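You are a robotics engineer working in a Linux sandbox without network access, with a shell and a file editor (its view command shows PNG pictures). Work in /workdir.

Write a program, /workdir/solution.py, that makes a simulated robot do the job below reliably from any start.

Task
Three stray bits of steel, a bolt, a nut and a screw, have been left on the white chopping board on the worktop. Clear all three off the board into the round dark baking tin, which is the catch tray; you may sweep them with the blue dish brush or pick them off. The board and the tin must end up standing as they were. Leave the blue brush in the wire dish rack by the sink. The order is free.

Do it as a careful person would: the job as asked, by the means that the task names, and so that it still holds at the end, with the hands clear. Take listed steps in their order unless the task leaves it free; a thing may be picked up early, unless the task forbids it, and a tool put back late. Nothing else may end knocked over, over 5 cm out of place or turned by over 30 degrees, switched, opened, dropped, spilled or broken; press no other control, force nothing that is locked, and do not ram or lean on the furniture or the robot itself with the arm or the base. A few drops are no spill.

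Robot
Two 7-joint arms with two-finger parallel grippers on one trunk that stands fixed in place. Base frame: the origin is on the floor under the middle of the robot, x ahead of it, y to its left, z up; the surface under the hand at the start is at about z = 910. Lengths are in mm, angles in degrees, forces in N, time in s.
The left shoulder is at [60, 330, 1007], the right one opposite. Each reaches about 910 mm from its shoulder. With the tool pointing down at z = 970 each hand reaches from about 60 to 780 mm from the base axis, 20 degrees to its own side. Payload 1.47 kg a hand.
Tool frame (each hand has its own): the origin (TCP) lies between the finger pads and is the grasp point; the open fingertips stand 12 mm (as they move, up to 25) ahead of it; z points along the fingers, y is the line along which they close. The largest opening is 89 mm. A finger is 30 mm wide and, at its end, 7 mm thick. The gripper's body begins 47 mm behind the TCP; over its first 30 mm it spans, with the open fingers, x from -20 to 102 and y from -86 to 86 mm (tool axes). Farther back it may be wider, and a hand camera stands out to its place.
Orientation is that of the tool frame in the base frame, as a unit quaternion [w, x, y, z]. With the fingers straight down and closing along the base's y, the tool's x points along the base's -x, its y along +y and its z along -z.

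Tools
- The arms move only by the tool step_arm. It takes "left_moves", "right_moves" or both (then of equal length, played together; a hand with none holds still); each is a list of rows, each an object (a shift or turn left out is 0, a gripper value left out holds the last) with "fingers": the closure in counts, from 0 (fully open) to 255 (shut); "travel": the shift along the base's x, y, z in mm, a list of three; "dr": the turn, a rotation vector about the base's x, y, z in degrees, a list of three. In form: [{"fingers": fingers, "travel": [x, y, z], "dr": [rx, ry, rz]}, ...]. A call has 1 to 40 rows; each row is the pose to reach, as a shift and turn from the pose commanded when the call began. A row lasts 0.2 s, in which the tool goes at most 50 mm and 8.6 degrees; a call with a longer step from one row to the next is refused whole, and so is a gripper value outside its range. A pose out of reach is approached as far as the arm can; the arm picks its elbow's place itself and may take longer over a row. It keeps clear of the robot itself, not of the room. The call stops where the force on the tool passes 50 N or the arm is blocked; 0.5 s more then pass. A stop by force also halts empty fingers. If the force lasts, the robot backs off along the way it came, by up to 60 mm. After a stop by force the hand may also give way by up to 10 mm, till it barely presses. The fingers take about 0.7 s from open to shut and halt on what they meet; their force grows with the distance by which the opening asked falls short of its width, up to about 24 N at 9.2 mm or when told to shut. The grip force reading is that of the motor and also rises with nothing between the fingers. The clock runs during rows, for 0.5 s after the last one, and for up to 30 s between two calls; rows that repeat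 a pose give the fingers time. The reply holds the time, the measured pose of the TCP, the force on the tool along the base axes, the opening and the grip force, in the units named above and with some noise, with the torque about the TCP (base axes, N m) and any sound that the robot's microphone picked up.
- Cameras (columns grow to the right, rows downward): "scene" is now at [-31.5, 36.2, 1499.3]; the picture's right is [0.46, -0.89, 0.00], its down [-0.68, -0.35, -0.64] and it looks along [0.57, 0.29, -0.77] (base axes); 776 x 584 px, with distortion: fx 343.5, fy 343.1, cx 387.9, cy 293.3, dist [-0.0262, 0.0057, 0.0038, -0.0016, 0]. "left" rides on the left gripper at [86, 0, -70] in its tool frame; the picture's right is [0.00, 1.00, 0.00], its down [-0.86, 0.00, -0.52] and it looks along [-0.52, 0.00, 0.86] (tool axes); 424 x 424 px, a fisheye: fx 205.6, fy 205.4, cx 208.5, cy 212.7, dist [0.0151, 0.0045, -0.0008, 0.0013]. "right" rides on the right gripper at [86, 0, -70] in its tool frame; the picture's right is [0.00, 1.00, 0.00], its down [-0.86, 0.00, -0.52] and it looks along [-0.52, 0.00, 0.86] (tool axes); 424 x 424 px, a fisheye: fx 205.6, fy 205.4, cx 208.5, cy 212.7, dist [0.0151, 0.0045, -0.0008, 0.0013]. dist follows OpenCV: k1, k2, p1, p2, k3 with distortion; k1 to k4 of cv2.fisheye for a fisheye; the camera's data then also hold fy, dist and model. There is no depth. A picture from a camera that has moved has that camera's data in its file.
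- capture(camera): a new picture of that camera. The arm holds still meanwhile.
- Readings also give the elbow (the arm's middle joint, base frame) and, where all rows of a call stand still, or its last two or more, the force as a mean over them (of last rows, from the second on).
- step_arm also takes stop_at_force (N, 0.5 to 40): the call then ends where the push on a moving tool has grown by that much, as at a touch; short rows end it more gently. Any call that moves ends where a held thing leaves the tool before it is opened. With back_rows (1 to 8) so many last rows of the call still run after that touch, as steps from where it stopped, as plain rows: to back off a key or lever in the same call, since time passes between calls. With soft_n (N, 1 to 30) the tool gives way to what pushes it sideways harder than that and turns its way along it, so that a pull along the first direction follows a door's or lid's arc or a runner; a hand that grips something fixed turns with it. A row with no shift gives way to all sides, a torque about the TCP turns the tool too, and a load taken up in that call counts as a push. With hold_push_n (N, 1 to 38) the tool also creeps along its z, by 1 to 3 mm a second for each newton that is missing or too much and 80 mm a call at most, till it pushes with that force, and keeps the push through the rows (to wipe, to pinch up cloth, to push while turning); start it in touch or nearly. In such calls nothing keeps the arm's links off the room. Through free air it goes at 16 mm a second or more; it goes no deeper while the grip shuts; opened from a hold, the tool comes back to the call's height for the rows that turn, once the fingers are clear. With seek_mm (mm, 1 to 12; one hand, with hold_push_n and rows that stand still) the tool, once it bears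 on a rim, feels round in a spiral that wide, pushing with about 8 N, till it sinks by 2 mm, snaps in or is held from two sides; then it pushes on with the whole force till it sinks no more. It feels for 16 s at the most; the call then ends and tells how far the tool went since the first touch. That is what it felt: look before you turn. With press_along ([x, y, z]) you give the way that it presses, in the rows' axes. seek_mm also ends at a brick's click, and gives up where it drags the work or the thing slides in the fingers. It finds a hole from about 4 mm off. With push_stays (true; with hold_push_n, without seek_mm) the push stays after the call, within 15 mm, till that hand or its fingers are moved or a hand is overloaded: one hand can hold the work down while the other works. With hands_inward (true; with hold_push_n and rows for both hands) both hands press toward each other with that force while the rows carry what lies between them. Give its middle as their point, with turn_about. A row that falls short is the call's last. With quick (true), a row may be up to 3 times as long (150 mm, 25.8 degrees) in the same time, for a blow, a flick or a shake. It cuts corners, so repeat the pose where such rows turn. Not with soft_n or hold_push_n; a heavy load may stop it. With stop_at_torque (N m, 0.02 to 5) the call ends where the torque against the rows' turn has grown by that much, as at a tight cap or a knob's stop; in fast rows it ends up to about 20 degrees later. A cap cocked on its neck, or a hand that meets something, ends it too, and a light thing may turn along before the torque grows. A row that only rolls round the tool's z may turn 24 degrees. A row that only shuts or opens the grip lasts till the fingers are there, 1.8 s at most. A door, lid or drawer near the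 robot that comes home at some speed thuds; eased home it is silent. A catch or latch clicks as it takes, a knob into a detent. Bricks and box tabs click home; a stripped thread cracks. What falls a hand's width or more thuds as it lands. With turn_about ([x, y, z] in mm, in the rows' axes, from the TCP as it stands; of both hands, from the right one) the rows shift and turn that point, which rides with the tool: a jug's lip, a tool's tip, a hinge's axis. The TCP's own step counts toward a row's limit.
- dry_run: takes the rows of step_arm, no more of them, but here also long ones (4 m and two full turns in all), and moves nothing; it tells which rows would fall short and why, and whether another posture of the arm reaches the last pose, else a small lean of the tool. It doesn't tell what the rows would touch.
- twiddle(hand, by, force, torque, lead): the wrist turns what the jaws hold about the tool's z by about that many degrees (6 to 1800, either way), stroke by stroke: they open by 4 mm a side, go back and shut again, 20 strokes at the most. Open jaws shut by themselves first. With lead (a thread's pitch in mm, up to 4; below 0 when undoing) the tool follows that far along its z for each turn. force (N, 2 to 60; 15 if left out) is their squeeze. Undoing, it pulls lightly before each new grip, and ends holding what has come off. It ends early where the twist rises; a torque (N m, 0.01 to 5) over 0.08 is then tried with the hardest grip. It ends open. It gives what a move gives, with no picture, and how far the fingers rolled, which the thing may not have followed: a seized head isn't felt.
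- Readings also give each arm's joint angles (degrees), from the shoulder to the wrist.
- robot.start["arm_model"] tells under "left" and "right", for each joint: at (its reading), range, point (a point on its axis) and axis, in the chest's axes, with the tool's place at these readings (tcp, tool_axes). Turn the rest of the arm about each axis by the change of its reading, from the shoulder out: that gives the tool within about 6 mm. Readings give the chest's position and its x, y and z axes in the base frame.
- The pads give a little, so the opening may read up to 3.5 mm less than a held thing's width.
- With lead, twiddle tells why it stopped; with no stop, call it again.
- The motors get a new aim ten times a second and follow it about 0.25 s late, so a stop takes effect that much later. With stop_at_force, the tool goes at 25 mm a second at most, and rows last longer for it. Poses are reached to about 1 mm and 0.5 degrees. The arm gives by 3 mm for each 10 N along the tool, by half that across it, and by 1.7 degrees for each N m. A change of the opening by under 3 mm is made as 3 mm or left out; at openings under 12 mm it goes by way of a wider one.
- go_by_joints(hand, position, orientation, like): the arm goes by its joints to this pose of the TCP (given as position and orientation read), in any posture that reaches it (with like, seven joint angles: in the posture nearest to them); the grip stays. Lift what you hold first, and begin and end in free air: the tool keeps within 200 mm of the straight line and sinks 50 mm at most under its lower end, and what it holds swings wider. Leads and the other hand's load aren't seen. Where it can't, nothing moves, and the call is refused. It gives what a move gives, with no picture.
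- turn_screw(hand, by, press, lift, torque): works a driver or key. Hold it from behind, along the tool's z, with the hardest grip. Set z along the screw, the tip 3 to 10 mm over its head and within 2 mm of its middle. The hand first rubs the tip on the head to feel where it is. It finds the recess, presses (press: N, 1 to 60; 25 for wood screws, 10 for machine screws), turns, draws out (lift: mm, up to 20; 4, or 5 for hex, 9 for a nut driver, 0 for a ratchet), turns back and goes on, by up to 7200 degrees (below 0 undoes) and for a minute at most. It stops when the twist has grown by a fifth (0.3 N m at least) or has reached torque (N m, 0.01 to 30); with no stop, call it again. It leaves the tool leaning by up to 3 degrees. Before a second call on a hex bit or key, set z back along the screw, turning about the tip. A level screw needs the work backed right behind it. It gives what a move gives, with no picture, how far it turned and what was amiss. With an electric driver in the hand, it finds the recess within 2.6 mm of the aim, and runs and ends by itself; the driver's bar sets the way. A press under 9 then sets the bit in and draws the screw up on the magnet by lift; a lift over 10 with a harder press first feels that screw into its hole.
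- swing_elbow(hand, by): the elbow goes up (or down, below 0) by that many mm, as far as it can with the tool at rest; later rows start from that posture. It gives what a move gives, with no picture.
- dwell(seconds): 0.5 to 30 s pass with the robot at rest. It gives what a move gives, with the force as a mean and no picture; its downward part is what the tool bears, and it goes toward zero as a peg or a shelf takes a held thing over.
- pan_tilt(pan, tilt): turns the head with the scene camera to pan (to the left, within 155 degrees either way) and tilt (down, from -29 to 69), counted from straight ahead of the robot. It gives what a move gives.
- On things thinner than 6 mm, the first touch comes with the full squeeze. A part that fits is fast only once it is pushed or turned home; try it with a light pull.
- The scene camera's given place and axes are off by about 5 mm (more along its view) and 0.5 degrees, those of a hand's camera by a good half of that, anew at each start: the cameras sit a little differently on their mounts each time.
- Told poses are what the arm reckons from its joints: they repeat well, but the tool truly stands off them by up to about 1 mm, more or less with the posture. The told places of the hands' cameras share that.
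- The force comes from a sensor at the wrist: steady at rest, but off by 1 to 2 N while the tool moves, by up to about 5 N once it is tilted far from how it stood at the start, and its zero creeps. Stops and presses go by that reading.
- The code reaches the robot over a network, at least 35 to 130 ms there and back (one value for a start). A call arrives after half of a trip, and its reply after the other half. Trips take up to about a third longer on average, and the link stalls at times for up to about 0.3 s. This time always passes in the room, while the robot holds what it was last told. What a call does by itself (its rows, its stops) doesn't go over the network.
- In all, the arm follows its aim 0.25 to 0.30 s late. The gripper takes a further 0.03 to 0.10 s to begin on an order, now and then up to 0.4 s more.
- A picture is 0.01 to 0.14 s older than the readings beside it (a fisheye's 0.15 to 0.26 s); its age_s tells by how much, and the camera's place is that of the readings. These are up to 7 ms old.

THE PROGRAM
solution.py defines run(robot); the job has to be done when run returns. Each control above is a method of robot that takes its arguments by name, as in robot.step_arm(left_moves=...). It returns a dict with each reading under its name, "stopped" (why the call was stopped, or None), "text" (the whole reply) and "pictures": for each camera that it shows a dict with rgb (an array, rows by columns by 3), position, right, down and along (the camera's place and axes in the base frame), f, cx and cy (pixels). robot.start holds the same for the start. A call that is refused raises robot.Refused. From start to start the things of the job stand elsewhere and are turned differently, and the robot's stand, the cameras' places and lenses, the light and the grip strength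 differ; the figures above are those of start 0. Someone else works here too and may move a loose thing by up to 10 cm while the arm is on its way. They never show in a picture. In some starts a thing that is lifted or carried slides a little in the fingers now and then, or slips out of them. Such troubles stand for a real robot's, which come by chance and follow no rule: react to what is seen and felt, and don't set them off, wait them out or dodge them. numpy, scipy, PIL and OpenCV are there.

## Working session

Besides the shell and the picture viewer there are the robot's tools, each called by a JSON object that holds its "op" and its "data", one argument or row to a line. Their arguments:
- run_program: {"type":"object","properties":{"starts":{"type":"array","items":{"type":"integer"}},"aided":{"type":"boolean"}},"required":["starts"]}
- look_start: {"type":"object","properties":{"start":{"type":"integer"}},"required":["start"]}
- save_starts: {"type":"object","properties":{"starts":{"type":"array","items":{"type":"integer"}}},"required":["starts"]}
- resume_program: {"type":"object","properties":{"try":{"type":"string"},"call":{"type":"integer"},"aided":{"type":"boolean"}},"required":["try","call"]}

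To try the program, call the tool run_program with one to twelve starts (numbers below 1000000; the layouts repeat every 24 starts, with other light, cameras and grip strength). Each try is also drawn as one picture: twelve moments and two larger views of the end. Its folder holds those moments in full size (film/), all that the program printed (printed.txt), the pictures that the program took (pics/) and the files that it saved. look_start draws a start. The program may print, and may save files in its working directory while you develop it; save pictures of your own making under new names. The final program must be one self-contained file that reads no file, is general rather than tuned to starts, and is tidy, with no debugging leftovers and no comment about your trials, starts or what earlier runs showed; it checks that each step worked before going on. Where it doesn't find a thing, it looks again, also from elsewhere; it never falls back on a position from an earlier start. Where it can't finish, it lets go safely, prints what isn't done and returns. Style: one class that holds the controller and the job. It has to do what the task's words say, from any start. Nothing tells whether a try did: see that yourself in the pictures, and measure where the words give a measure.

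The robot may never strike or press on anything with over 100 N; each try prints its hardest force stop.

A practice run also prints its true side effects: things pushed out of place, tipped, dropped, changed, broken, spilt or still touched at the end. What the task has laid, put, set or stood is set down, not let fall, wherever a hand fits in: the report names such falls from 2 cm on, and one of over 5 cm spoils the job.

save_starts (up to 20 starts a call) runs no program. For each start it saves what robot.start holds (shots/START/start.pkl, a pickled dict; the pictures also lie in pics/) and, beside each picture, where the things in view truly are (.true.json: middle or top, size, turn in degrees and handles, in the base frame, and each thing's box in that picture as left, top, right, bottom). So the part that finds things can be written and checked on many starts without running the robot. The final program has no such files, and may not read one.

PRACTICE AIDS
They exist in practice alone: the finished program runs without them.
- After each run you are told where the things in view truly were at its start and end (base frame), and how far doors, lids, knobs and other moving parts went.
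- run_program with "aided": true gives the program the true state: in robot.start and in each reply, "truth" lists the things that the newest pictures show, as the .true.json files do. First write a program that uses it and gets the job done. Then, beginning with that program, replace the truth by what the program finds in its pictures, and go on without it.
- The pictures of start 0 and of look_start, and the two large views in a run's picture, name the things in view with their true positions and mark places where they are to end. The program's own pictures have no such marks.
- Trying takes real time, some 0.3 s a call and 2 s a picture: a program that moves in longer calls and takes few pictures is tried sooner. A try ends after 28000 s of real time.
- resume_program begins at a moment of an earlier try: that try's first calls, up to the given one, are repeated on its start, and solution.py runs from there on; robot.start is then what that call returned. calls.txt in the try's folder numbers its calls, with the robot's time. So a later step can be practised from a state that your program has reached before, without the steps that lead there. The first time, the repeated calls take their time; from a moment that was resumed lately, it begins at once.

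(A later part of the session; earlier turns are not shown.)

View /workdir/runs/019_start20/film.png

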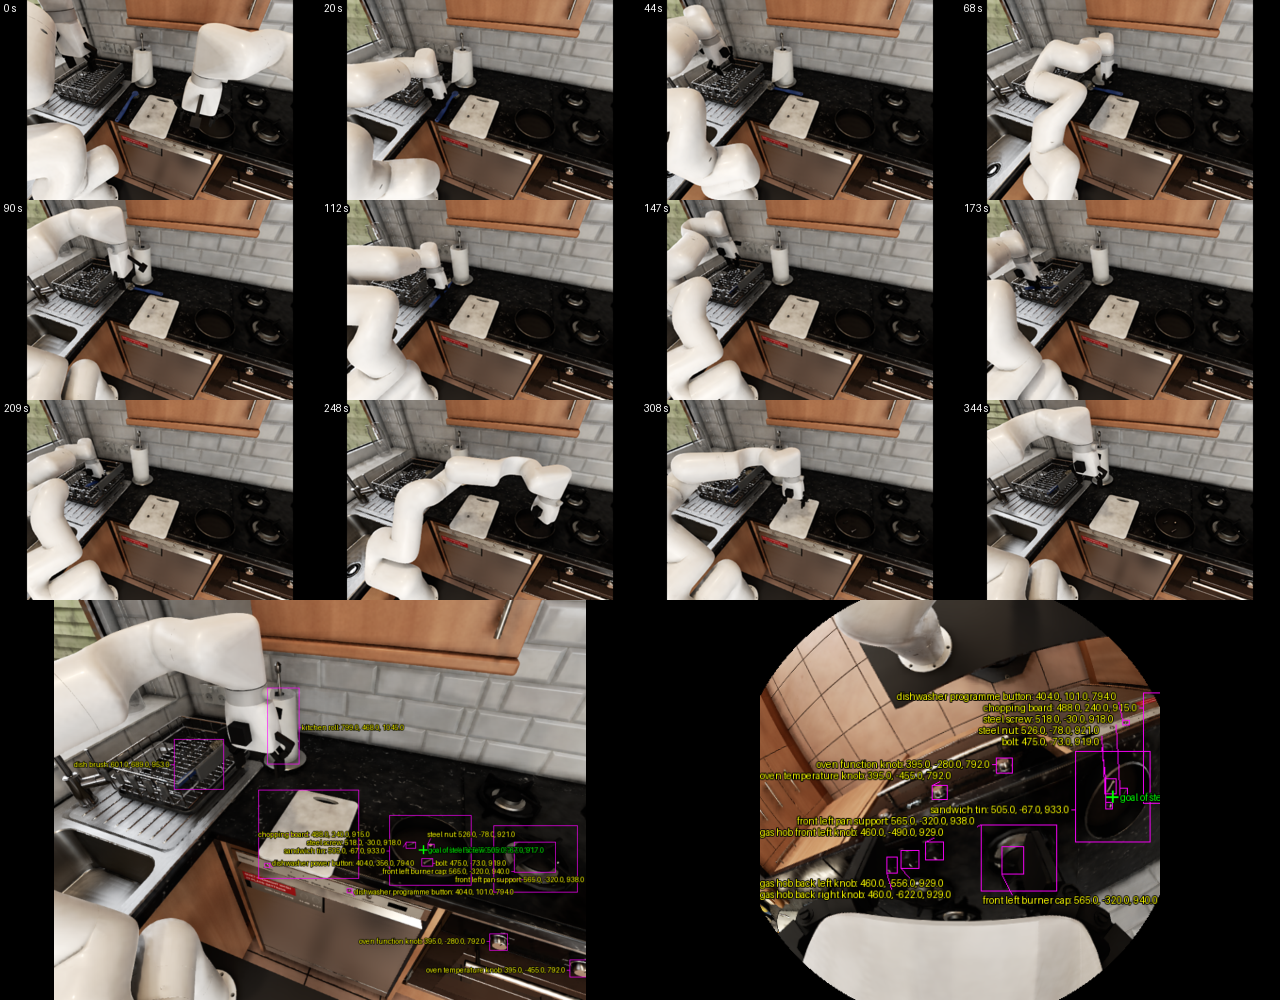

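```bash
cd /workdir; ls; md5sum core.py solution.py; sed -n 1,400p core.py
```

```text
base.py
brief.py
brief2.sh
core.py
core_v1.py
core_v2.py
core_v3.py
dbg1.py
dbg2.py
devbrush.py
devdata.py
devdrop.py
devplace.py
devtail.py
dv.py
ev.py
ev2.py
ev3.py
evin.py
evtin.py
evw.py
lib.py
mont.py
pics
proto.py
proto2.py
proto3.py
runs
shots
solution.py
start0
summ.py
viz
ffe22c0a6a72394bf445ff085aeb3383  core.py
ffe22c0a6a72394bf445ff085aeb3383  solution.py
"""Picks three steel bits off the chopping board into the baking tin and lays the brush in the rack.

The left arm does the job and finds everything with its hand camera; the right arm only makes room.
Lengths are in mm and angles in degrees, in the base frame. The hand's yaw is 0 with its camera
toward the robot, and is counted on through full turns, as the wrist joint is.
"""
from itertools import combinations, product
from types import SimpleNamespace

import cv2
import numpy as np
from scipy import ndimage
from scipy.spatial.transform import Rotation


class BoardClearer:
    # The arm and its hand.
    SHOULDER = np.array([60.0, 330.0, 1007.0])
    ARM_REACH = 632.0           # shoulder to wrist, a little short of stretched
    WRIST_BACK, WRIST_SIDE = 247.0, 76.0
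    OPEN = 88.7
    FINGER_HALF_WIDTH, FINGER_THICKNESS = 15.0, 9.0
    HAND_OUTLINE = np.array([(-20, -86), (-20, 86), (20, -86), (20, 86), (102, -45), (102, 45)])
    POINTING_DOWN = Rotation.from_quat([0, 1, 0, 0])

    # Heights and sizes of the things.
    WORKTOP = 910.0
    BOARD_TOP, BOARD_HALF = WORKTOP + 11, np.array([140.0, 100.0])
    TIN_FLOOR, TIN_RIM, TIN_RADIUS = WORKTOP + 4, WORKTOP + 45, 95.0
    RACK_FLOOR, RACK_RIM = WORKTOP + 30, WORKTOP + 129
    RACK_HALF, RACK_MESHES = (171.0, 138.0), (15, 6)
    RACK_LANE = -58.0           # across the rack: the lane between its side and its plate prongs
    BRUSH_LENGTH = 250.0
    BITS = 3
    TIN_SLOTS = ((-22, -32), (-22, 32), (20, 0))    # outward and across, from the tin's middle

    # The hand stays low under the wall cupboard, and rises only in front of it or over the rack.
    LOW, UNDER_CUPBOARD, HIGH, FRONT = WORKTOP + 85, WORKTOP + 120, WORKTOP + 240, 420.0
    OVER_RIM = RACK_RIM + 66
    BOARD_STATIONS, BRUSH_STATIONS, RACK_STATIONS = (330, 190, 50), (470, 330), (610, 710)

    def __init__(self, robot):
        self.robot = robot
        self.state = robot.start
        self.board = self.tin = self.rack = None
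        self.gripping = False
        self.picked_at = None
        self.first_views = []
        self.in_tin = 0
        self.taken_places = []      # of the bits seen in the tin, from its middle
        self.misses = []            # where a bit seemed to lie and none was gripped
        self.lost_at = []           # where a bit left the fingers

    # ---------------------------------------------------------------- geometry

    @staticmethod
    def unit(angle):
        return np.array([np.cos(np.radians(angle)), np.sin(np.radians(angle))])

    @classmethod
    def frame(cls, angle):
        """Rows: the directions along and across something that is turned by this angle."""
        return np.array([cls.unit(angle), cls.unit(angle + 90)])

    @staticmethod
    def nearest(angle, reference, period=360):
        return reference + (angle - reference + period / 2) % period - period / 2

    @staticmethod
    def disk(diameter):
        return cv2.getStructuringElement(cv2.MORPH_ELLIPSE, (diameter, diameter))

    @staticmethod
    def tip_length(opening):
        """How far the fingertips stand ahead of the TCP."""
        return np.interp(opening, [20, 35, 51, 89], [25, 24.3, 22.8, 12])

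    def bearing(self, point):
        return np.degrees(np.arctan2(point[1] - self.SHOULDER[1], point[0] - self.SHOULDER[0]))

    def easy_yaw(self, axis, point):
        """Of the yaws that line the hand up with an axis, the one with the wrist nearest mid-range."""
        return self.nearest(axis, self.bearing(point) - 180, 180)

    def lean_to_reach(self, point):
        """The least outward lean of the fingers with which the arm gets to the point."""
        distance = np.linalg.norm(point[:2] - self.SHOULDER[:2])
        for lean in range(31):
            cos, sin = self.unit(lean)
            out = distance - self.WRIST_BACK * sin - self.WRIST_SIDE * cos
            up = point[2] + self.WRIST_BACK * cos - self.WRIST_SIDE * sin - self.SHOULDER[2]
            if np.hypot(out, up) <= self.ARM_REACH:
                break
        return lean * self.unit(self.bearing(point))

    def orientation(self, yaw, lean):
        leaning = Rotation.from_rotvec([lean[1], -lean[0], 0], degrees=True)
        return leaning * Rotation.from_euler("z", yaw, degrees=True) * self.POINTING_DOWN

    # ---------------------------------------------------------------- moving

    def pose(self, hand="left"):
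        w, x, y, z = self.state[hand + "_orientation"]
        return np.array(self.state[hand + "_position"]), Rotation.from_quat([x, y, z, w])

    @property
    def position(self):
        return self.pose()[0]

    def attitude(self):
        """The yaw and the lean of the left hand as it stands."""
        position, rotation = self.pose()
        pointing = rotation.apply([0, 0, 1])
        sine = np.linalg.norm(pointing[:2])
        lean = pointing[:2] / max(sine, 1e-9) * np.degrees(np.arcsin(sine))
        yaw = (self.orientation(0, lean).inv() * rotation).as_rotvec(degrees=True)[2]
        by_wrist = self.state["left_joint angles"][6] + self.bearing(position) - 180
        return self.nearest(-yaw, by_wrist), lean

    def counts(self, opening):
        return int(np.clip(round(255 * (1 - opening / self.OPEN)), 0, 255))

    def step(self, rows, **options):
        """Plays rows on the left arm; tells whether they ran to their end."""
        self.state = self.robot.step_arm(left_moves=rows, **options)
        return self.state["stopped"] is None

    def move(self, target, yaw=None, lean=None, opening=None, stride=40.0):
        """Goes straight to the target; tells whether the hand got there."""
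        target = np.array(target, float)
        start, rotation = self.pose()
        yaw_now, lean_now = self.attitude()
        turn = 0.0 if yaw is None else yaw - yaw_now
        tilt = (self.lean_to_reach(target) if lean is None else np.array(lean)) - lean_now
        count = max(np.linalg.norm(target - start) / stride, (abs(turn) + np.linalg.norm(tilt)) / 8)
        rows = []
        for share in np.linspace(0, 1, int(count) + 2)[1:]:
            aim = self.orientation(yaw_now + share * turn, lean_now + share * tilt)
            rows.append({"travel": (share * (target - start)).tolist(),
                         "dr": (aim * rotation.inv()).as_rotvec(degrees=True).tolist()})
        if opening is not None:
            rows += [dict(rows[-1]) for _ in range(4 - len(rows))]
            rows[0]["fingers"] = self.counts(opening)
        if not self.step(rows[:40]):
            return False
        if len(rows) > 40:
            return self.move(target, yaw, lean, opening, stride)
        return np.linalg.norm(self.position - target) < 8

    def rise(self, height, stride=40.0):
        return self.move([*self.position[:2], height], stride=stride)

    def travel(self, target, yaw, lean=None, opening=OPEN):
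        """Takes the hand to the target, changing between low and high only in front of the cupboard."""
        x, y, z = self.position
        opening = None if self.gripping else opening
        via = []
        if z < self.UNDER_CUPBOARD < target[2]:
            via = [([min(x, self.FRONT), y, height], None) for height in (self.LOW + 10, self.HIGH)]
        elif target[2] < self.UNDER_CUPBOARD < z:
            via = [([min(x, self.FRONT), y, self.HIGH], None)]
            via += [([min(target[0], self.FRONT), target[1], height], yaw) for height in (self.HIGH, target[2])]
        return (all(self.move(point, turn, opening=opening) for point, turn in via)
                and self.move(target, yaw, lean, opening))

    def hover(self, centre, angle, opening, height=LOW):
        """Lines the hand up with an axis, its fingertips right over this place."""
        lean = self.lean_to_reach(np.array([*centre, height]))
        tcp = centre - self.tip_length(opening) * np.sin(np.radians(lean))
        return self.travel([*tcp, height], self.easy_yaw(angle, centre), lean, opening)

    def lower(self, height, beyond=8.0, force=3.0):
        """Feels straight down, slowly near the expected height; gives the height of the touch, if any."""
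        for goal, pace, limit in ((height + 7, 12.0, 6.0), (height - beyond, 1.5, force)):
            depth = self.position[2] - goal
            depths = np.linspace(0, depth, int(abs(depth) / pace) + 2)[1:].tolist()
            if depth > 0 and not self.step([{"travel": [0.0, 0.0, -d]} for d in depths], stop_at_force=limit):
                return self.position[2]
        return None

    def slide(self, shift, force, ease=2.5):
        """Eases the fingertips up off what they touch and pushes them gently sideways."""
        shifts = np.linspace((0, 0), shift, int(np.linalg.norm(shift) / 4) + 2).tolist()
        return self.step([{"travel": [x, y, ease]} for x, y in shifts], stop_at_force=force)

    def grip(self, ease):
        """Eases the fingertips up off what they touch, so that they drag nothing, and shuts them."""
        self.gripping = True
        self.picked_at = self.position, self.attitude()[0]
        self.step([{"travel": [0.0, 0.0, ease]}, {"travel": [0.0, 0.0, ease], "fingers": 255}])
        return self.holding()

    def let_go(self, height=LOW):
        """Opens just enough to leave what is held, and draws the hand straight up."""
        self.gripping = False
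        self.step([{"fingers": self.counts(self.state["left_width"] + 13)}])
        self.rise(max(height, self.position[2]), stride=25)

    def holding(self):
        """Whether something is between the shut fingers; a slack grip is first given time to close."""
        if self.gripping and self.state["left_grip_force"] < 12:
            self.step([{"fingers": 255}] * 3)
        return self.gripping and self.state["left_width"] > 2

    def carry(self, target, yaw=None, stride=40.0):
        """Moves what the hand holds; tells whether it arrived, still held."""
        arrived = self.holding() and self.move(target, yaw, stride=stride)
        return self.holding() and arrived

    def put_back(self):
        """Frees the hand; what it still holds is set down where it was taken."""
        if self.holding():
            place, yaw = self.picked_at
            self.travel([*place[:2], place[2] + 60], yaw)
            self.lower(place[2], beyond=30)
        self.let_go()

    def park_right_arm(self):
        start = self.pose("right")[0]
        shift = np.array([280.0, -350.0, max(start[2], self.HIGH)]) - start
        shares = np.linspace(0, 1, int(np.linalg.norm(shift) / 40) + 5)[1:]
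        rows = [{"travel": (s * shift).tolist(), "dr": [0.0, 0.0, -25.0 * s]} for s in shares.tolist()]
        self.state = self.robot.step_arm(right_moves=rows)
        return self.state["stopped"] is None

    def park_left_arm(self):
        return self.travel([self.FRONT, self.SHOULDER[1], self.HIGH], -180)

    # ---------------------------------------------------------------- pictures

    def look(self):
        picture = self.robot.capture(camera="left")["pictures"]["left"]
        return self.as_view(picture, *self.pose(), self.state["left_width"])

    @staticmethod
    def as_view(picture, tcp, rotation, opening):
        rgb = np.asarray(picture["rgb"], np.float32)
        return SimpleNamespace(
            rgb=rgb, grey=rgb.mean(axis=2), eye=np.array(picture["position"], float),
            axes=np.array([picture[axis] for axis in ("right", "down", "along")], float),
            focal=np.array([picture["f"], picture["fy"]]), dist=picture["dist"],
            middle=np.array([picture["cx"], picture["cy"]]),
            tcp=tcp, tool=rotation.as_matrix(), opening=opening)

    def survey(self, stations, shift=0.0):
        """Views from high in front of the wall cupboard, one at each of these y."""
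        views = []
        for y in stations:
            over_rack = y >= self.RACK_STATIONS[0]
            point = [self.FRONT + 50 * over_rack - shift, y - shift, self.HIGH]
            if self.travel(point, min(-90, self.bearing(point) - 75), lean=(12, 4 * over_rack)):
                views.append(self.look())
        return views

    def look_closely(self, spot, yaw, offsets):
        """Low views; an offset tells how far along and across the hand its camera is off the spot."""
        views = []
        for offset in offsets:
            point = spot + (np.array(offset) - [86, 0]) @ self.frame(yaw + 180)
            if self.travel([*point, self.LOW + 10], yaw):
                views.append(self.look())
        return views

    @staticmethod
    def sample(view, image, points):
        """What the image shows at these points, and which of them the hand leaves in sight."""
        rays = (points - view.eye).astype(np.float32)
        local = rays @ view.axes.T
        off_axis = np.hypot(local[..., 0], local[..., 1]) + 1e-6
        angle = np.arctan2(off_axis, local[..., 2])
        bent = angle * np.polyval([*view.dist[::-1], 1], angle ** 2)
        pixel = view.middle + view.focal * local[..., :2] * (bent / off_axis)[..., None]
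        pixel = pixel.astype(np.float32)
        values = cv2.remap(image, pixel[..., 0], pixel[..., 1], cv2.INTER_LINEAR)
        seen = (bent < 1.13) & (pixel.min(axis=-1) > 2) & (pixel.max(axis=-1) < len(image) - 3)

        # In the tool's axes: where each ray enters and leaves the slab that the fingers stand in.
        rays, eye = rays @ view.tool, (view.eye - view.tcp) @ view.tool
        inward, side = np.maximum(-rays[..., 0], 1e-6), np.abs(rays[..., 1])
        enter = (eye[0] - 19) / inward
        leave = np.minimum((eye[0] + 19) / inward, (30 - eye[2]) / np.maximum(rays[..., 2], 1e-6))
        depth, gap = eye[2] + enter * rays[..., 2], view.opening / 2
        finger = (depth < 30) & (side * leave > gap - 5) & ((side * enter < gap + 20) | (depth < -15))
        return values, seen & ~finger & (depth > -35)

    @staticmethod
    def grid(centre, half, cell):
        """The x and y of the cells of a square map."""
        steps = np.arange(-(half // cell), half // cell + 1) * float(cell)
        return np.dstack(np.meshgrid(centre[0] + steps, centre[1] + steps, indexing="ij"))

    def plan(self, view, image, grid, height):
        """The image as a map of the level plane at this height."""
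        return self.sample(view, image, np.dstack([grid, np.full(grid.shape[:2], height)]))

    def wire_map(self, view, grid, height):
        """Brings out thin bright lines, on a grid of 2 mm."""
        level, seen = self.plan(view, np.log(view.grey + 12), grid, height)
        ridges = cv2.morphologyEx(cv2.GaussianBlur(level, (0, 0), 0.7), cv2.MORPH_TOPHAT, self.disk(7))
        return np.minimum(ridges, 0.5), seen

    @staticmethod
    def merge(maps):
        """The mean of several maps, each where it is in sight, and where any of them is."""
        total = sum(values * seen for values, seen in maps).astype(np.float32)
        weight = sum(seen.astype(np.float32) for _, seen in maps)
        return total / np.maximum(weight, 1), np.minimum(weight, 1)

    def contrast(self, maps, thing, around, least_seen):
        """For each cell: how far the maps under a thing's mask lie above those round it."""
        layers = np.dstack(self.merge(maps))
        inner, outer = (cv2.filter2D(layers, -1, mask / mask.sum(), borderType=cv2.BORDER_CONSTANT)
                        for mask in (thing, around))
        inside, outside = (a[..., 0] / np.maximum(a[..., 1], 0.05) for a in (inner, outer))
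        return (inside - outside) * np.minimum(inner[..., 1] / least_seen, 1)

    @staticmethod
    def best_match(grid, scores, least, key="angle"):
        """The place and key of the highest score, given a map of scores for each key."""
        value, score = max(scores.items(), key=lambda item: item[1].max())
        centre = grid[np.unravel_index(score.argmax(), score.shape)]
        return SimpleNamespace(centre=centre, **{key: value}) if score.max() > least else None

    # ---------------------------------------------------------------- finding things

    def beyond_edge(self, points, centre, angle, half):
        """How far the points lie outside a rectangle; below 0 inside it."""
        return (np.abs((points - centre) @ self.frame(angle).T) - half).max(axis=-1)

    def find_board(self, views, near=(540, 240), half=400):
        grid, patch = self.grid(near, half, 3), self.grid((0, 0), 192, 3)
        maps = [self.plan(view, np.clip((view.rgb.min(axis=2) - 50) / 50, 0, 1), grid, self.BOARD_TOP)
                for view in views]
        scores = {}
        for angle in range(-90, 90, 2):
            beyond = self.beyond_edge(patch, 0, angle, self.BOARD_HALF)
            board = np.interp(beyond, [-18, -8, 0], [1, 7, 0])
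            scores[angle] = self.contrast(maps, board, np.interp(beyond, [0, 8, 18], [0, 1, 0]), 0.8)
        return self.best_match(grid, scores, 0.5)

    def find_tin(self, views, near=(540, 40), half=400):
        """The tin, by its bright rim; how wide that seems depends on the camera's error in height."""
        grid, radius = self.grid(near, half, 2), np.linalg.norm(self.grid((0, 0), 122, 2), axis=2)
        maps = [self.wire_map(view, grid, self.TIN_RIM) for view in views]
        scores = {}
        for size in self.TIN_RADIUS + np.arange(-6, 11, 1.5):
            rim, beside = (np.exp(-((np.abs(radius - size) - off) / 2.5) ** 2) for off in (0, 9))
            scores[size] = self.contrast(maps, rim, beside, 0.55)
        return self.best_match(grid, scores, 0.15, key="radius")

    def find_rack(self, views):
        """The rack, by the grid of wires in its floor; its far end, in plain sight, counts most."""
        grid, patch = self.grid((540, 770), 340, 2), self.grid((0, 0), 230, 2)
        maps = [self.wire_map(view, grid, self.RACK_FLOOR) for view in views]
        pitch = 2 * np.array(self.RACK_HALF) / self.RACK_MESHES
        scores = {}
        for angle in range(-12, 13):
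            local = patch @ self.frame(angle).T
            off_wire = np.abs((local + self.RACK_HALF + pitch / 2) % pitch - pitch / 2)
            wires = np.exp(-(off_wire.min(axis=2) / 2.5) ** 2)
            beyond = self.beyond_edge(patch, 0, angle, self.RACK_HALF)
            floor, margin = beyond < 4, (beyond > 8) & (beyond < 30)
            weight = 1 + 4 * (local[..., 0] > self.RACK_HALF[0] - 1.5 * pitch[0])
            gaps = (wires < 0.1) * floor + 5 * wires * margin
            scores[angle] = self.contrast(maps, weight * wires * floor, weight * gaps, 0.95)
        return self.best_match(grid, scores, 0.13)

    def as_thing(self, points, weights=None):
        """The middle, direction and size of a long patch of map points."""
        mean = np.average(points, axis=0, weights=weights)
        axis = np.linalg.eigh(np.cov(points.T, aweights=weights))[1][:, 1]
        angle = np.degrees(np.arctan2(axis[1], axis[0]))
        low, high = np.percentile((points - mean) @ self.frame(angle).T, [0.5, 99.5], axis=0)
        return SimpleNamespace(centre=mean + self.unit(angle) * (low[0] + high[0]) / 2, angle=angle,
                               length=high[0] - low[0], width=high[1] - low[1], points=points)

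    def blobs(self, maps, grid, threshold, floor):
        """The patches of about a bit's size in maps of 1 mm cells, the clearest first."""
        smooth = cv2.GaussianBlur(self.merge(maps)[0], (0, 0), 1.0)
        mask = smooth > np.maximum(threshold, 0.3 * cv2.dilate(smooth, self.disk(13)))
        labels, _ = ndimage.label(cv2.morphologyEx(mask.astype(np.uint8), cv2.MORPH_CLOSE, self.disk(7)))
        found = []
        for label, box in enumerate(ndimage.find_objects(labels), 1):
            patch = labels[box] == label
            if patch.sum() >= 40:
                bit = self.as_thing(grid[box][patch], smooth[box][patch])
                bit.score, bit.floor = float(smooth[box][patch].sum()), floor
                if bit.length < 85:
                    found.append(bit)
        return sorted(found, key=lambda bit: -bit.score)

    def brightness(self, view, grid, floor):
        """A map of log brightness at the height of a bit that lies on this floor."""
        level, seen = self.plan(view, np.log(view.grey + 20), grid, floor + 3)
        return cv2.GaussianBlur(level, (0, 0), 0.6), seen

    def wide_and_dark(self, level, on_board):
        """The patches that are far darker than the board and too wide for a bit."""
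        dark = (level < np.median(level[on_board]) - 0.7).astype(np.uint8)
        wide = cv2.morphologyEx(dark, cv2.MORPH_OPEN, self.disk(13))
```

```bash
cd /workdir; sed -n 400,800p core.py
```

```text
        wide = cv2.morphologyEx(dark, cv2.MORPH_OPEN, self.disk(13))
        return ndimage.binary_propagation(wide, mask=dark)

    def find_bits_on_board(self, views):
        """Steel is about as bright as the board, so it is told by its sharp edges."""
        grid = self.grid(self.board.centre, 180, 1)
        # The near end may overhang the worktop, and its edge would then show against the bright floor.
        middle = self.board.centre + 6 * self.unit(self.board.angle)
        on_board = self.beyond_edge(grid, middle, self.board.angle, self.BOARD_HALF - (11, 5)) < 0
        maps = []
        for view in views:
            level, seen = self.brightness(view, grid, self.BOARD_TOP)
            # The worktop, also through the hanging hole, is left out by its outline at both heights.
            under = self.brightness(view, grid, self.WORKTOP - 3)[0]
            worktop = self.wide_and_dark(level, on_board) | self.wide_and_dark(under, on_board)
            seen &= on_board & (cv2.dilate(worktop.astype(np.uint8), self.disk(7)) == 0)
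            maps.append((cv2.morphologyEx(level, cv2.MORPH_GRADIENT, self.disk(3)), seen))
        return [bit for bit in self.blobs(maps, grid, 0.11, self.BOARD_TOP) if bit.width > 6]

    def gleam(self, view, grid, floor):
        """Brings out small bright things that lie on a dark floor."""
        level, seen = self.brightness(view, grid, floor)
        return cv2.morphologyEx(level, cv2.MORPH_TOPHAT, self.disk(9)), seen

    def off_tin_middle(self, view, grid):
        """How far from the tin's axis each cell lies, and its line of sight at the rim's height."""
        share = (view.eye[2] - self.TIN_RIM) / (view.eye[2] - self.TIN_FLOOR)
        at_rim = view.eye[:2] + share * (grid - view.eye[:2])
        return np.linalg.norm([grid, at_rim] - self.tin.centre, axis=-1)

    def find_bits_in_tin(self, views):
        grid, maps = self.grid(self.tin.centre, 110, 1), []
        for view in views:
            gleam, seen = self.gleam(view, grid, self.TIN_FLOOR)
            on_floor, at_rim = self.off_tin_middle(view, grid)
            maps.append((gleam, seen & (on_floor < self.TIN_RADIUS - 18) & (at_rim < self.tin.radius - 12)))
        return self.blobs(maps, grid, 0.25, self.TIN_FLOOR)

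    def find_bits_on_worktop(self, views):
        """The worktop has bright flecks of its own: what the first views already show is left out."""
        grid = self.grid(np.mean([view.eye[:2] for view in views], axis=0), 170, 1)
        bare = self.beyond_edge(grid, self.board.centre, self.board.angle, self.BOARD_HALF) > -3
        ahead, left = np.moveaxis(grid - self.board.centre, -1, 0)
        bare &= (left < 0) | (left < 170) & (ahead < 40)                # clear of the rack and the kitchen roll
        bare &= grid[..., 1] > self.tin.centre[1] - self.TIN_RADIUS     # and of the hob
        flecks = self.merge([self.gleam(view, grid, self.WORKTOP - 3) for view in self.first_views])[0]
        flecks = 1.5 * cv2.dilate(flecks, self.disk(7))
        maps = []
        for view in views:
            gleam, seen = self.gleam(view, grid, self.WORKTOP)
            on_floor, at_rim = self.off_tin_middle(view, grid)
            seen &= bare & (on_floor > self.TIN_RADIUS - 12) & (at_rim > self.tin.radius + 8)
            maps.append((np.maximum(gleam - flecks, 0), seen))
        return [bit for bit in self.blobs(maps, grid, 0.25, self.WORKTOP) if bit.width > 2.5 and bit.length < 45]

    def blue(self, view):
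        _, green, blue = cv2.split(cv2.GaussianBlur(view.rgb, (0, 0), 0.8))
        mask = ((blue - green > 0.27 * blue) & (blue > 45)).astype(np.uint8)
        return cv2.morphologyEx(mask, cv2.MORPH_CLOSE, self.disk(5)).astype(np.float32)

    def outline_of_brush(self, view, grid, height):
        """The largest blue patch, as it would lie at this height."""
        blue = self.plan(view, self.blue(view), grid, height)[0] > 0.5
        labels, _ = ndimage.label(cv2.dilate(blue.astype(np.uint8), self.disk(7)))
        patch = blue & (labels == np.bincount(labels[blue], minlength=1).argmax())
        return self.as_thing(grid[patch]) if patch.sum() > 200 else None

    def find_brush(self, views):
        """The brush in space: its two ends lie where their lines of sight from two views meet."""
        grid, level = self.grid((520, 480), 540, 3), self.WORKTOP + 20
        outlines = [(view.eye, self.outline_of_brush(view, grid, level)) for view in views]
        found = []
        for pair in combinations([(eye, flat) for eye, flat in outlines if flat], 2):
            (first, _), (second, _) = pair
            ends, misfit = [], 0.0
            for side in (-0.5, 0.5):
                rays = []
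                for eye, flat in pair:
                    axis = self.unit(self.nearest(flat.angle, pair[0][1].angle, 180))
                    rays.append([*flat.centre + side * flat.length * axis, level] - eye)
                runs = np.linalg.lstsq(np.transpose([rays[0], -rays[1]]), second - first, rcond=None)[0]
                points = [first, second] + runs[:, None] * rays
                ends.append(points.mean(axis=0))
                misfit += np.linalg.norm(points[0] - points[1])
            middle, span = np.mean(ends, axis=0), ends[1] - ends[0]
            slope = span[2] / np.linalg.norm(span[:2])      # a small one is only its raised head
            found.append(SimpleNamespace(
                centre=middle[:2], height=middle[2], angle=np.degrees(np.arctan2(span[1], span[0])),
                slope=slope if abs(slope) > 0.3 else 0.0,
                misfit=misfit + abs(np.linalg.norm(span) - self.BRUSH_LENGTH)))
        brush = min(found, key=lambda candidate: candidate.misfit, default=None)
        return brush if brush and brush.misfit < 60 else None

    def refind_brush(self, view, brush):
        """The brush in one close view, at the height and slope that it had."""
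        grid = self.grid(brush.centre, 260, 2)
        height = brush.height + brush.slope * (grid - brush.centre) @ self.unit(brush.angle)
        now = self.outline_of_brush(view, grid, height)
        if not now or abs(now.length * np.hypot(1, brush.slope) - self.BRUSH_LENGTH) > 50:
            return None
        now.angle = self.nearest(now.angle, brush.angle, 180)
        now.height, now.slope = brush.height, brush.slope
        return now

    def search(self, name, find, stations, views=()):
        """Finds a thing in these views, or else in new ones, taken each time from a little elsewhere."""
        found = find(views) if views else None
        for shift in (25, 70, 0):
            if not found:
                views = self.survey(stations, shift)
                found = find(views) if views else None
        if not found:
            raise LookupError(f"the {name} was not found")
        return found

    # ---------------------------------------------------------------- the bits

    def bits_on_board(self):
        """Looks the board over from close by, and follows it if it has been moved."""
        for _ in range(3):
            views = self.look_closely(self.board.centre, -180, [(70, 0), (-35, 0)])
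            board = self.find_board(views, self.board.centre, 300) if len(views) == 2 else None
            settled = board and np.linalg.norm(board.centre - self.board.centre) < 30
            self.board = board or self.search("board", self.find_board, self.BOARD_STATIONS)
            if settled:
                return self.find_bits_on_board(views)
        raise LookupError("the board could not be looked over")

    def bits_on_worktop(self):
        """Searches where a bit was last lost, then round the board, till one is plainly seen."""
        spots = self.board.centre + [(0, -150), (0, 150), (170, -30)] @ self.frame(self.board.angle)
        bits = []
        for spot in [*self.lost_at[-1:], *spots, self.tin.centre]:
            views = self.look_closely(spot, self.bearing(spot) - 180, [(50, -35), (0, 35)])
            bits += self.find_bits_on_worktop(views) if views else []
            if self.worth_trying(bits, 100):
                break
        return bits

    def look_into_tin(self):
        """Notes where bits lie in the tin; this also counts one that has slipped into it."""
        for offset in ((20, 0), (50, 30)):
            views = self.look_closely(self.tin.centre, self.bearing(self.tin.centre) - 180, [offset])
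            tin = self.find_tin(views, self.tin.centre, 240) if views else None
            if tin:
                self.tin = tin
                self.taken_places = [bit.centre - tin.centre for bit in self.find_bits_in_tin(views)
                                     if bit.score > 40 for _ in range(2 if bit.length > 40 else 1)]
                if len(self.taken_places) >= self.in_tin:
                    break
        self.in_tin = max(self.in_tin, len(self.taken_places))

    def missed(self, bit):
        return sum(np.linalg.norm(place - bit.centre) < 8 for place in self.misses)

    def worth_trying(self, bits, least_score):
        return [bit for bit in bits if bit.score > least_score and self.missed(bit) < 4]

    def obstacles(self, bit, neighbours):
        """Points that the fingers must miss as they come down, and points that they must miss as they grip."""
        others = [other.points for other in neighbours
                  if other.score > 0.3 * bit.score and np.linalg.norm(other.centre - bit.centre) > 8]
        near = self.grid(bit.centre, 72, 3).reshape(-1, 2)
        off_tin = np.linalg.norm(near - self.tin.centre, axis=1) - self.TIN_RADIUS
        board = self.beyond_edge(near, self.board.centre, self.board.angle, self.BOARD_HALF) < 0
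        return (np.vstack([*others, near[off_tin < 4]]),
                np.vstack([*others, near[(off_tin < -10) | board & (bit.floor == self.WORKTOP)]]))

    def plan_grip(self, bit, neighbours):
        """Where the fingers come down, clear of what lies by the bit, and how they then slide to it."""
        obstacles, margin = self.obstacles(bit, neighbours), 6 + 2 * self.missed(bit)
        is_round = bit.length < 26
        natural = self.bearing(bit.centre) if is_round else bit.angle
        runs = (0, -12, 12, -24, 24) if bit.floor == self.WORKTOP else (0,)
        plans = []
        for turn, shift, slack, run in product(range(-90, 90, 15), range(-12, 13, 3), (20, 14, 8), runs):
            angle = natural + turn
            slide = run * self.unit(angle)
            centre = bit.centre + shift * self.unit(angle) - slide
            opening = max(np.ptp(bit.points @ self.unit(angle + 90)), 14) + slack
            footprint = self.FINGER_HALF_WIDTH, opening / 2 + self.FINGER_THICKNESS
            clearance = sum(self.beyond_edge(points, place, angle, footprint).min(initial=margin)
                            for points, place in zip(obstacles, (centre, centre + slide)))
            effort = 0.4 * (abs(shift) - slack) + 0.2 * abs(run) + abs(turn) * (0.02 if is_round else 0.15)
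            plans.append(SimpleNamespace(centre=centre, angle=angle, opening=opening, slide=slide,
                                         cost=effort - 1.5 * clearance))
        return min(plans, key=lambda plan: plan.cost)

    def next_bit(self):
        """The bit to take next and all that were seen with it, or None if there is none to take."""
        bits, some_missing = self.bits_on_board(), self.in_tin < self.BITS
        likely = self.worth_trying(bits, 15 if some_missing else 40)
        if likely:
            return min(likely, key=lambda bit: self.plan_grip(bit, bits).cost + 20 * self.missed(bit)
                       - min(bit.score, 40)), bits
        if some_missing:
            bits += self.bits_on_worktop()
            likely = self.worth_trying(bits, 30)
        return (max(likely, key=lambda bit: bit.score / (1 + self.missed(bit))), bits) if likely else None

    def pick_bit(self, bit, neighbours):
        """Looks at the bit again from right above it, feels down round it, grips it and lifts it."""
        plan = self.plan_grip(bit, neighbours)
        if not self.hover(plan.centre, plan.angle, self.OPEN):
            return False
        find = self.find_bits_on_worktop if bit.floor == self.WORKTOP else self.find_bits_on_board
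        seen = find([self.look()])
        same = [other for other in seen
                if np.linalg.norm(other.centre - bit.centre) < 8 and other.score > 0.4 * bit.score]
        if not same and not self.missed(bit):
            return False
        plan = self.plan_grip((same or [bit])[0], neighbours + seen)
        if not self.hover(plan.centre, plan.angle, plan.opening):
            return False
        expected = bit.floor + self.tip_length(plan.opening) + 0.25 * np.linalg.norm(self.attitude()[1])
        touch = self.lower(expected)
        if touch is not None and touch < expected + 15 and plan.slide.any():
            self.slide(plan.slide, force=4.0)
            touch = self.lower(expected)
        ease = 0.5 + self.tip_length(0) - self.tip_length(plan.opening)
        if touch is not None and touch < expected + 4 and self.grip(ease):
            self.rise(self.LOW, stride=20)
            return True
        self.let_go()
        return False

    def free_slot(self):
        """A place on the tin's floor that is clear of the bits in it."""
        slots = np.roll(self.TIN_SLOTS, -self.in_tin, axis=0) @ self.frame(self.bearing(self.tin.centre))
        return self.tin.centre + max(slots, key=lambda slot: min(
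            [40, *(np.linalg.norm(slot - place) for place in self.taken_places)]))

    def put_in_tin(self):
        """Carries the held bit over the tin, makes sure that the tin is there, and sets the bit down."""
        for _ in range(4):
            if not (self.holding() and self.hover(self.free_slot(), self.bearing(self.tin.centre), 0)):
                break
            tin = self.find_tin([self.look()], self.tin.centre, 240)
            settled = tin and np.linalg.norm(tin.centre - self.tin.centre) < 12
            self.tin = tin or self.search("tin", self.find_tin, self.BOARD_STATIONS)
            if settled:
                expected = self.TIN_FLOOR + self.tip_length(0)
                touch = self.lower(expected)
                if self.holding() and touch is not None and touch < expected + 18:
                    self.let_go()
                    return True
                self.rise(self.LOW)
        self.lost_at.append(self.position[:2])
        self.put_back()
        return False

    def clear_board(self):
        """Moves the bits into the tin one by one; tells whether all are in it and none on the board."""
        self.first_views = self.survey(self.BOARD_STATIONS)
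        self.board = self.search("board", self.find_board, self.BOARD_STATIONS, self.first_views)
        self.tin = self.search("tin", self.find_tin, self.BOARD_STATIONS, self.first_views)
        for _ in range(24):
            choice = self.next_bit()
            if not choice:
                return self.in_tin >= self.BITS
            if self.pick_bit(*choice):
                self.in_tin += self.put_in_tin()
                self.look_into_tin()
            else:
                self.misses.append(choice[0].centre)
        return False

    # ---------------------------------------------------------------- the brush

    def beyond_rack(self, points):
        return self.beyond_edge(points, self.rack.centre, self.rack.angle, self.RACK_HALF)

    def lies_in_rack(self, brush):
        ends = brush.centre + np.outer([-0.5, 0.5], self.unit(brush.angle)) * self.BRUSH_LENGTH
        return self.beyond_rack(ends).max() < 12 and brush.height < self.RACK_FLOOR + 60

    def cramped(self, brush):
        """Whether the brush lies outside the rack, but so close that the hand would meet the rim."""
        body = brush.centre + self.HAND_OUTLINE @ self.frame(self.easy_yaw(brush.angle, brush.centre) + 180)
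        return self.beyond_rack(brush.centre) > 10 and self.beyond_rack(body).min() < 30

    def draw_brush_out(self, brush):
        """Reaches in under the rack's rim with slanting, shut fingers and rakes the brush away."""
        along, inward = self.frame(self.rack.angle)
        axis = self.unit(self.nearest(brush.angle, self.rack.angle, 180))
        hook = brush.centre + np.clip((self.rack.centre - brush.centre) @ along - 70, -45, 0) * axis + 13 * inward
        yaw, lean = self.rack.angle - 180, 45 * inward
        if self.travel([*hook - 125 * inward, self.WORKTOP + 72], yaw, lean, opening=0):
            self.slide(125 * inward, force=4.0)
            self.lower(self.WORKTOP + 40, beyond=20)
            self.slide(-110 * inward, force=8.0, ease=0.5)
        self.move(self.position + [*-25 * inward, 40], lean=lean, stride=15)
        self.rise(self.LOW)

    def pick_brush(self, brush):
        """Follows the brush till it is seen right under the hand, then grips it by its middle."""
        opening, height = 51, self.OVER_RIM if self.beyond_rack(brush.centre) <= 10 else self.LOW + 7
        for _ in range(3):
            if not self.hover(brush.centre, brush.angle, opening, height):
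                return False
            before, brush = brush, self.refind_brush(self.look(), brush)
            if not brush or height < self.OVER_RIM and self.beyond_rack(brush.centre) <= 10 or self.cramped(brush):
                return False
            if np.linalg.norm(brush.centre - before.centre) < 20 and abs(brush.angle - before.angle) < 10:
                break
        if not self.hover(brush.centre, brush.angle, opening, height):
            return False
        expected = brush.height - 18 + self.tip_length(opening)
        touch = self.lower(expected + 5, beyond=20)
        if (touch is None or touch < expected + 18) and self.grip(ease=4.0):
            if self.carry([*self.position[:2], height], stride=20):
                return True
        self.let_go(height)
        return False

    def lay_in_rack(self):
        """Carries the brush low to the rack, lifts it over the side and sets it down along the free lane."""
        spot = self.rack.centre + self.RACK_LANE * self.unit(self.rack.angle + 90)
        beside = spot - (80, 225) @ self.frame(self.rack.angle)
        route = [[*spot, self.OVER_RIM], [*spot, self.RACK_RIM + 20]]
        if self.position[2] < self.RACK_RIM:
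            route = [[*beside, self.LOW], [*beside, self.OVER_RIM], *route]
        if all(self.carry(point, self.rack.angle - 180) for point in route):
            expected = self.RACK_FLOOR + 27
            touch = self.lower(expected, beyond=12, force=5.0)
            if touch is not None and touch < expected + 30:
                return self.let_go(self.OVER_RIM)
        if self.position[2] > self.LOW + 15 or self.beyond_rack(self.position[:2]) < 0:
            self.rise(self.OVER_RIM)
        self.put_back()

    def put_brush_away(self):
        """Tells whether the brush was seen to lie in the rack."""
        for _ in range(8):
            views = self.survey(self.RACK_STATIONS)
            self.rack = self.search("rack", self.find_rack, self.RACK_STATIONS, views)
            brush = self.find_brush(views)
            if brush and self.lies_in_rack(brush):
                return True
            views += self.survey(self.BRUSH_STATIONS)
            brush = self.search("brush", self.find_brush, self.BRUSH_STATIONS[::-1] + self.RACK_STATIONS, views)
            if self.lies_in_rack(brush):
                return True
            if self.cramped(brush):
                self.draw_brush_out(brush)
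            elif self.pick_brush(brush):
                self.lay_in_rack()
        return False

    # ---------------------------------------------------------------- the job

    def attempt(self, task):
        """Runs one part of the job; however that ends, the hand is free afterward."""
        try:
            return task()
        finally:
            if self.gripping:
                self.put_back()

    def run(self):
        for task, complaint in ((self.park_right_arm, "the right arm has not made room"),
                                (self.put_brush_away, "the brush is not in the rack"),
                                (self.clear_board, "not all three bits are in the tin"),
                                (self.park_left_arm, "the left hand is not drawn back")):
            try:
                if not self.attempt(task):
                    print("Not done:", complaint)
            except (LookupError, self.robot.Refused) as error:
                print(f"Not done: {complaint} ({error})")


def run(robot):
    BoardClearer(robot).run()
```

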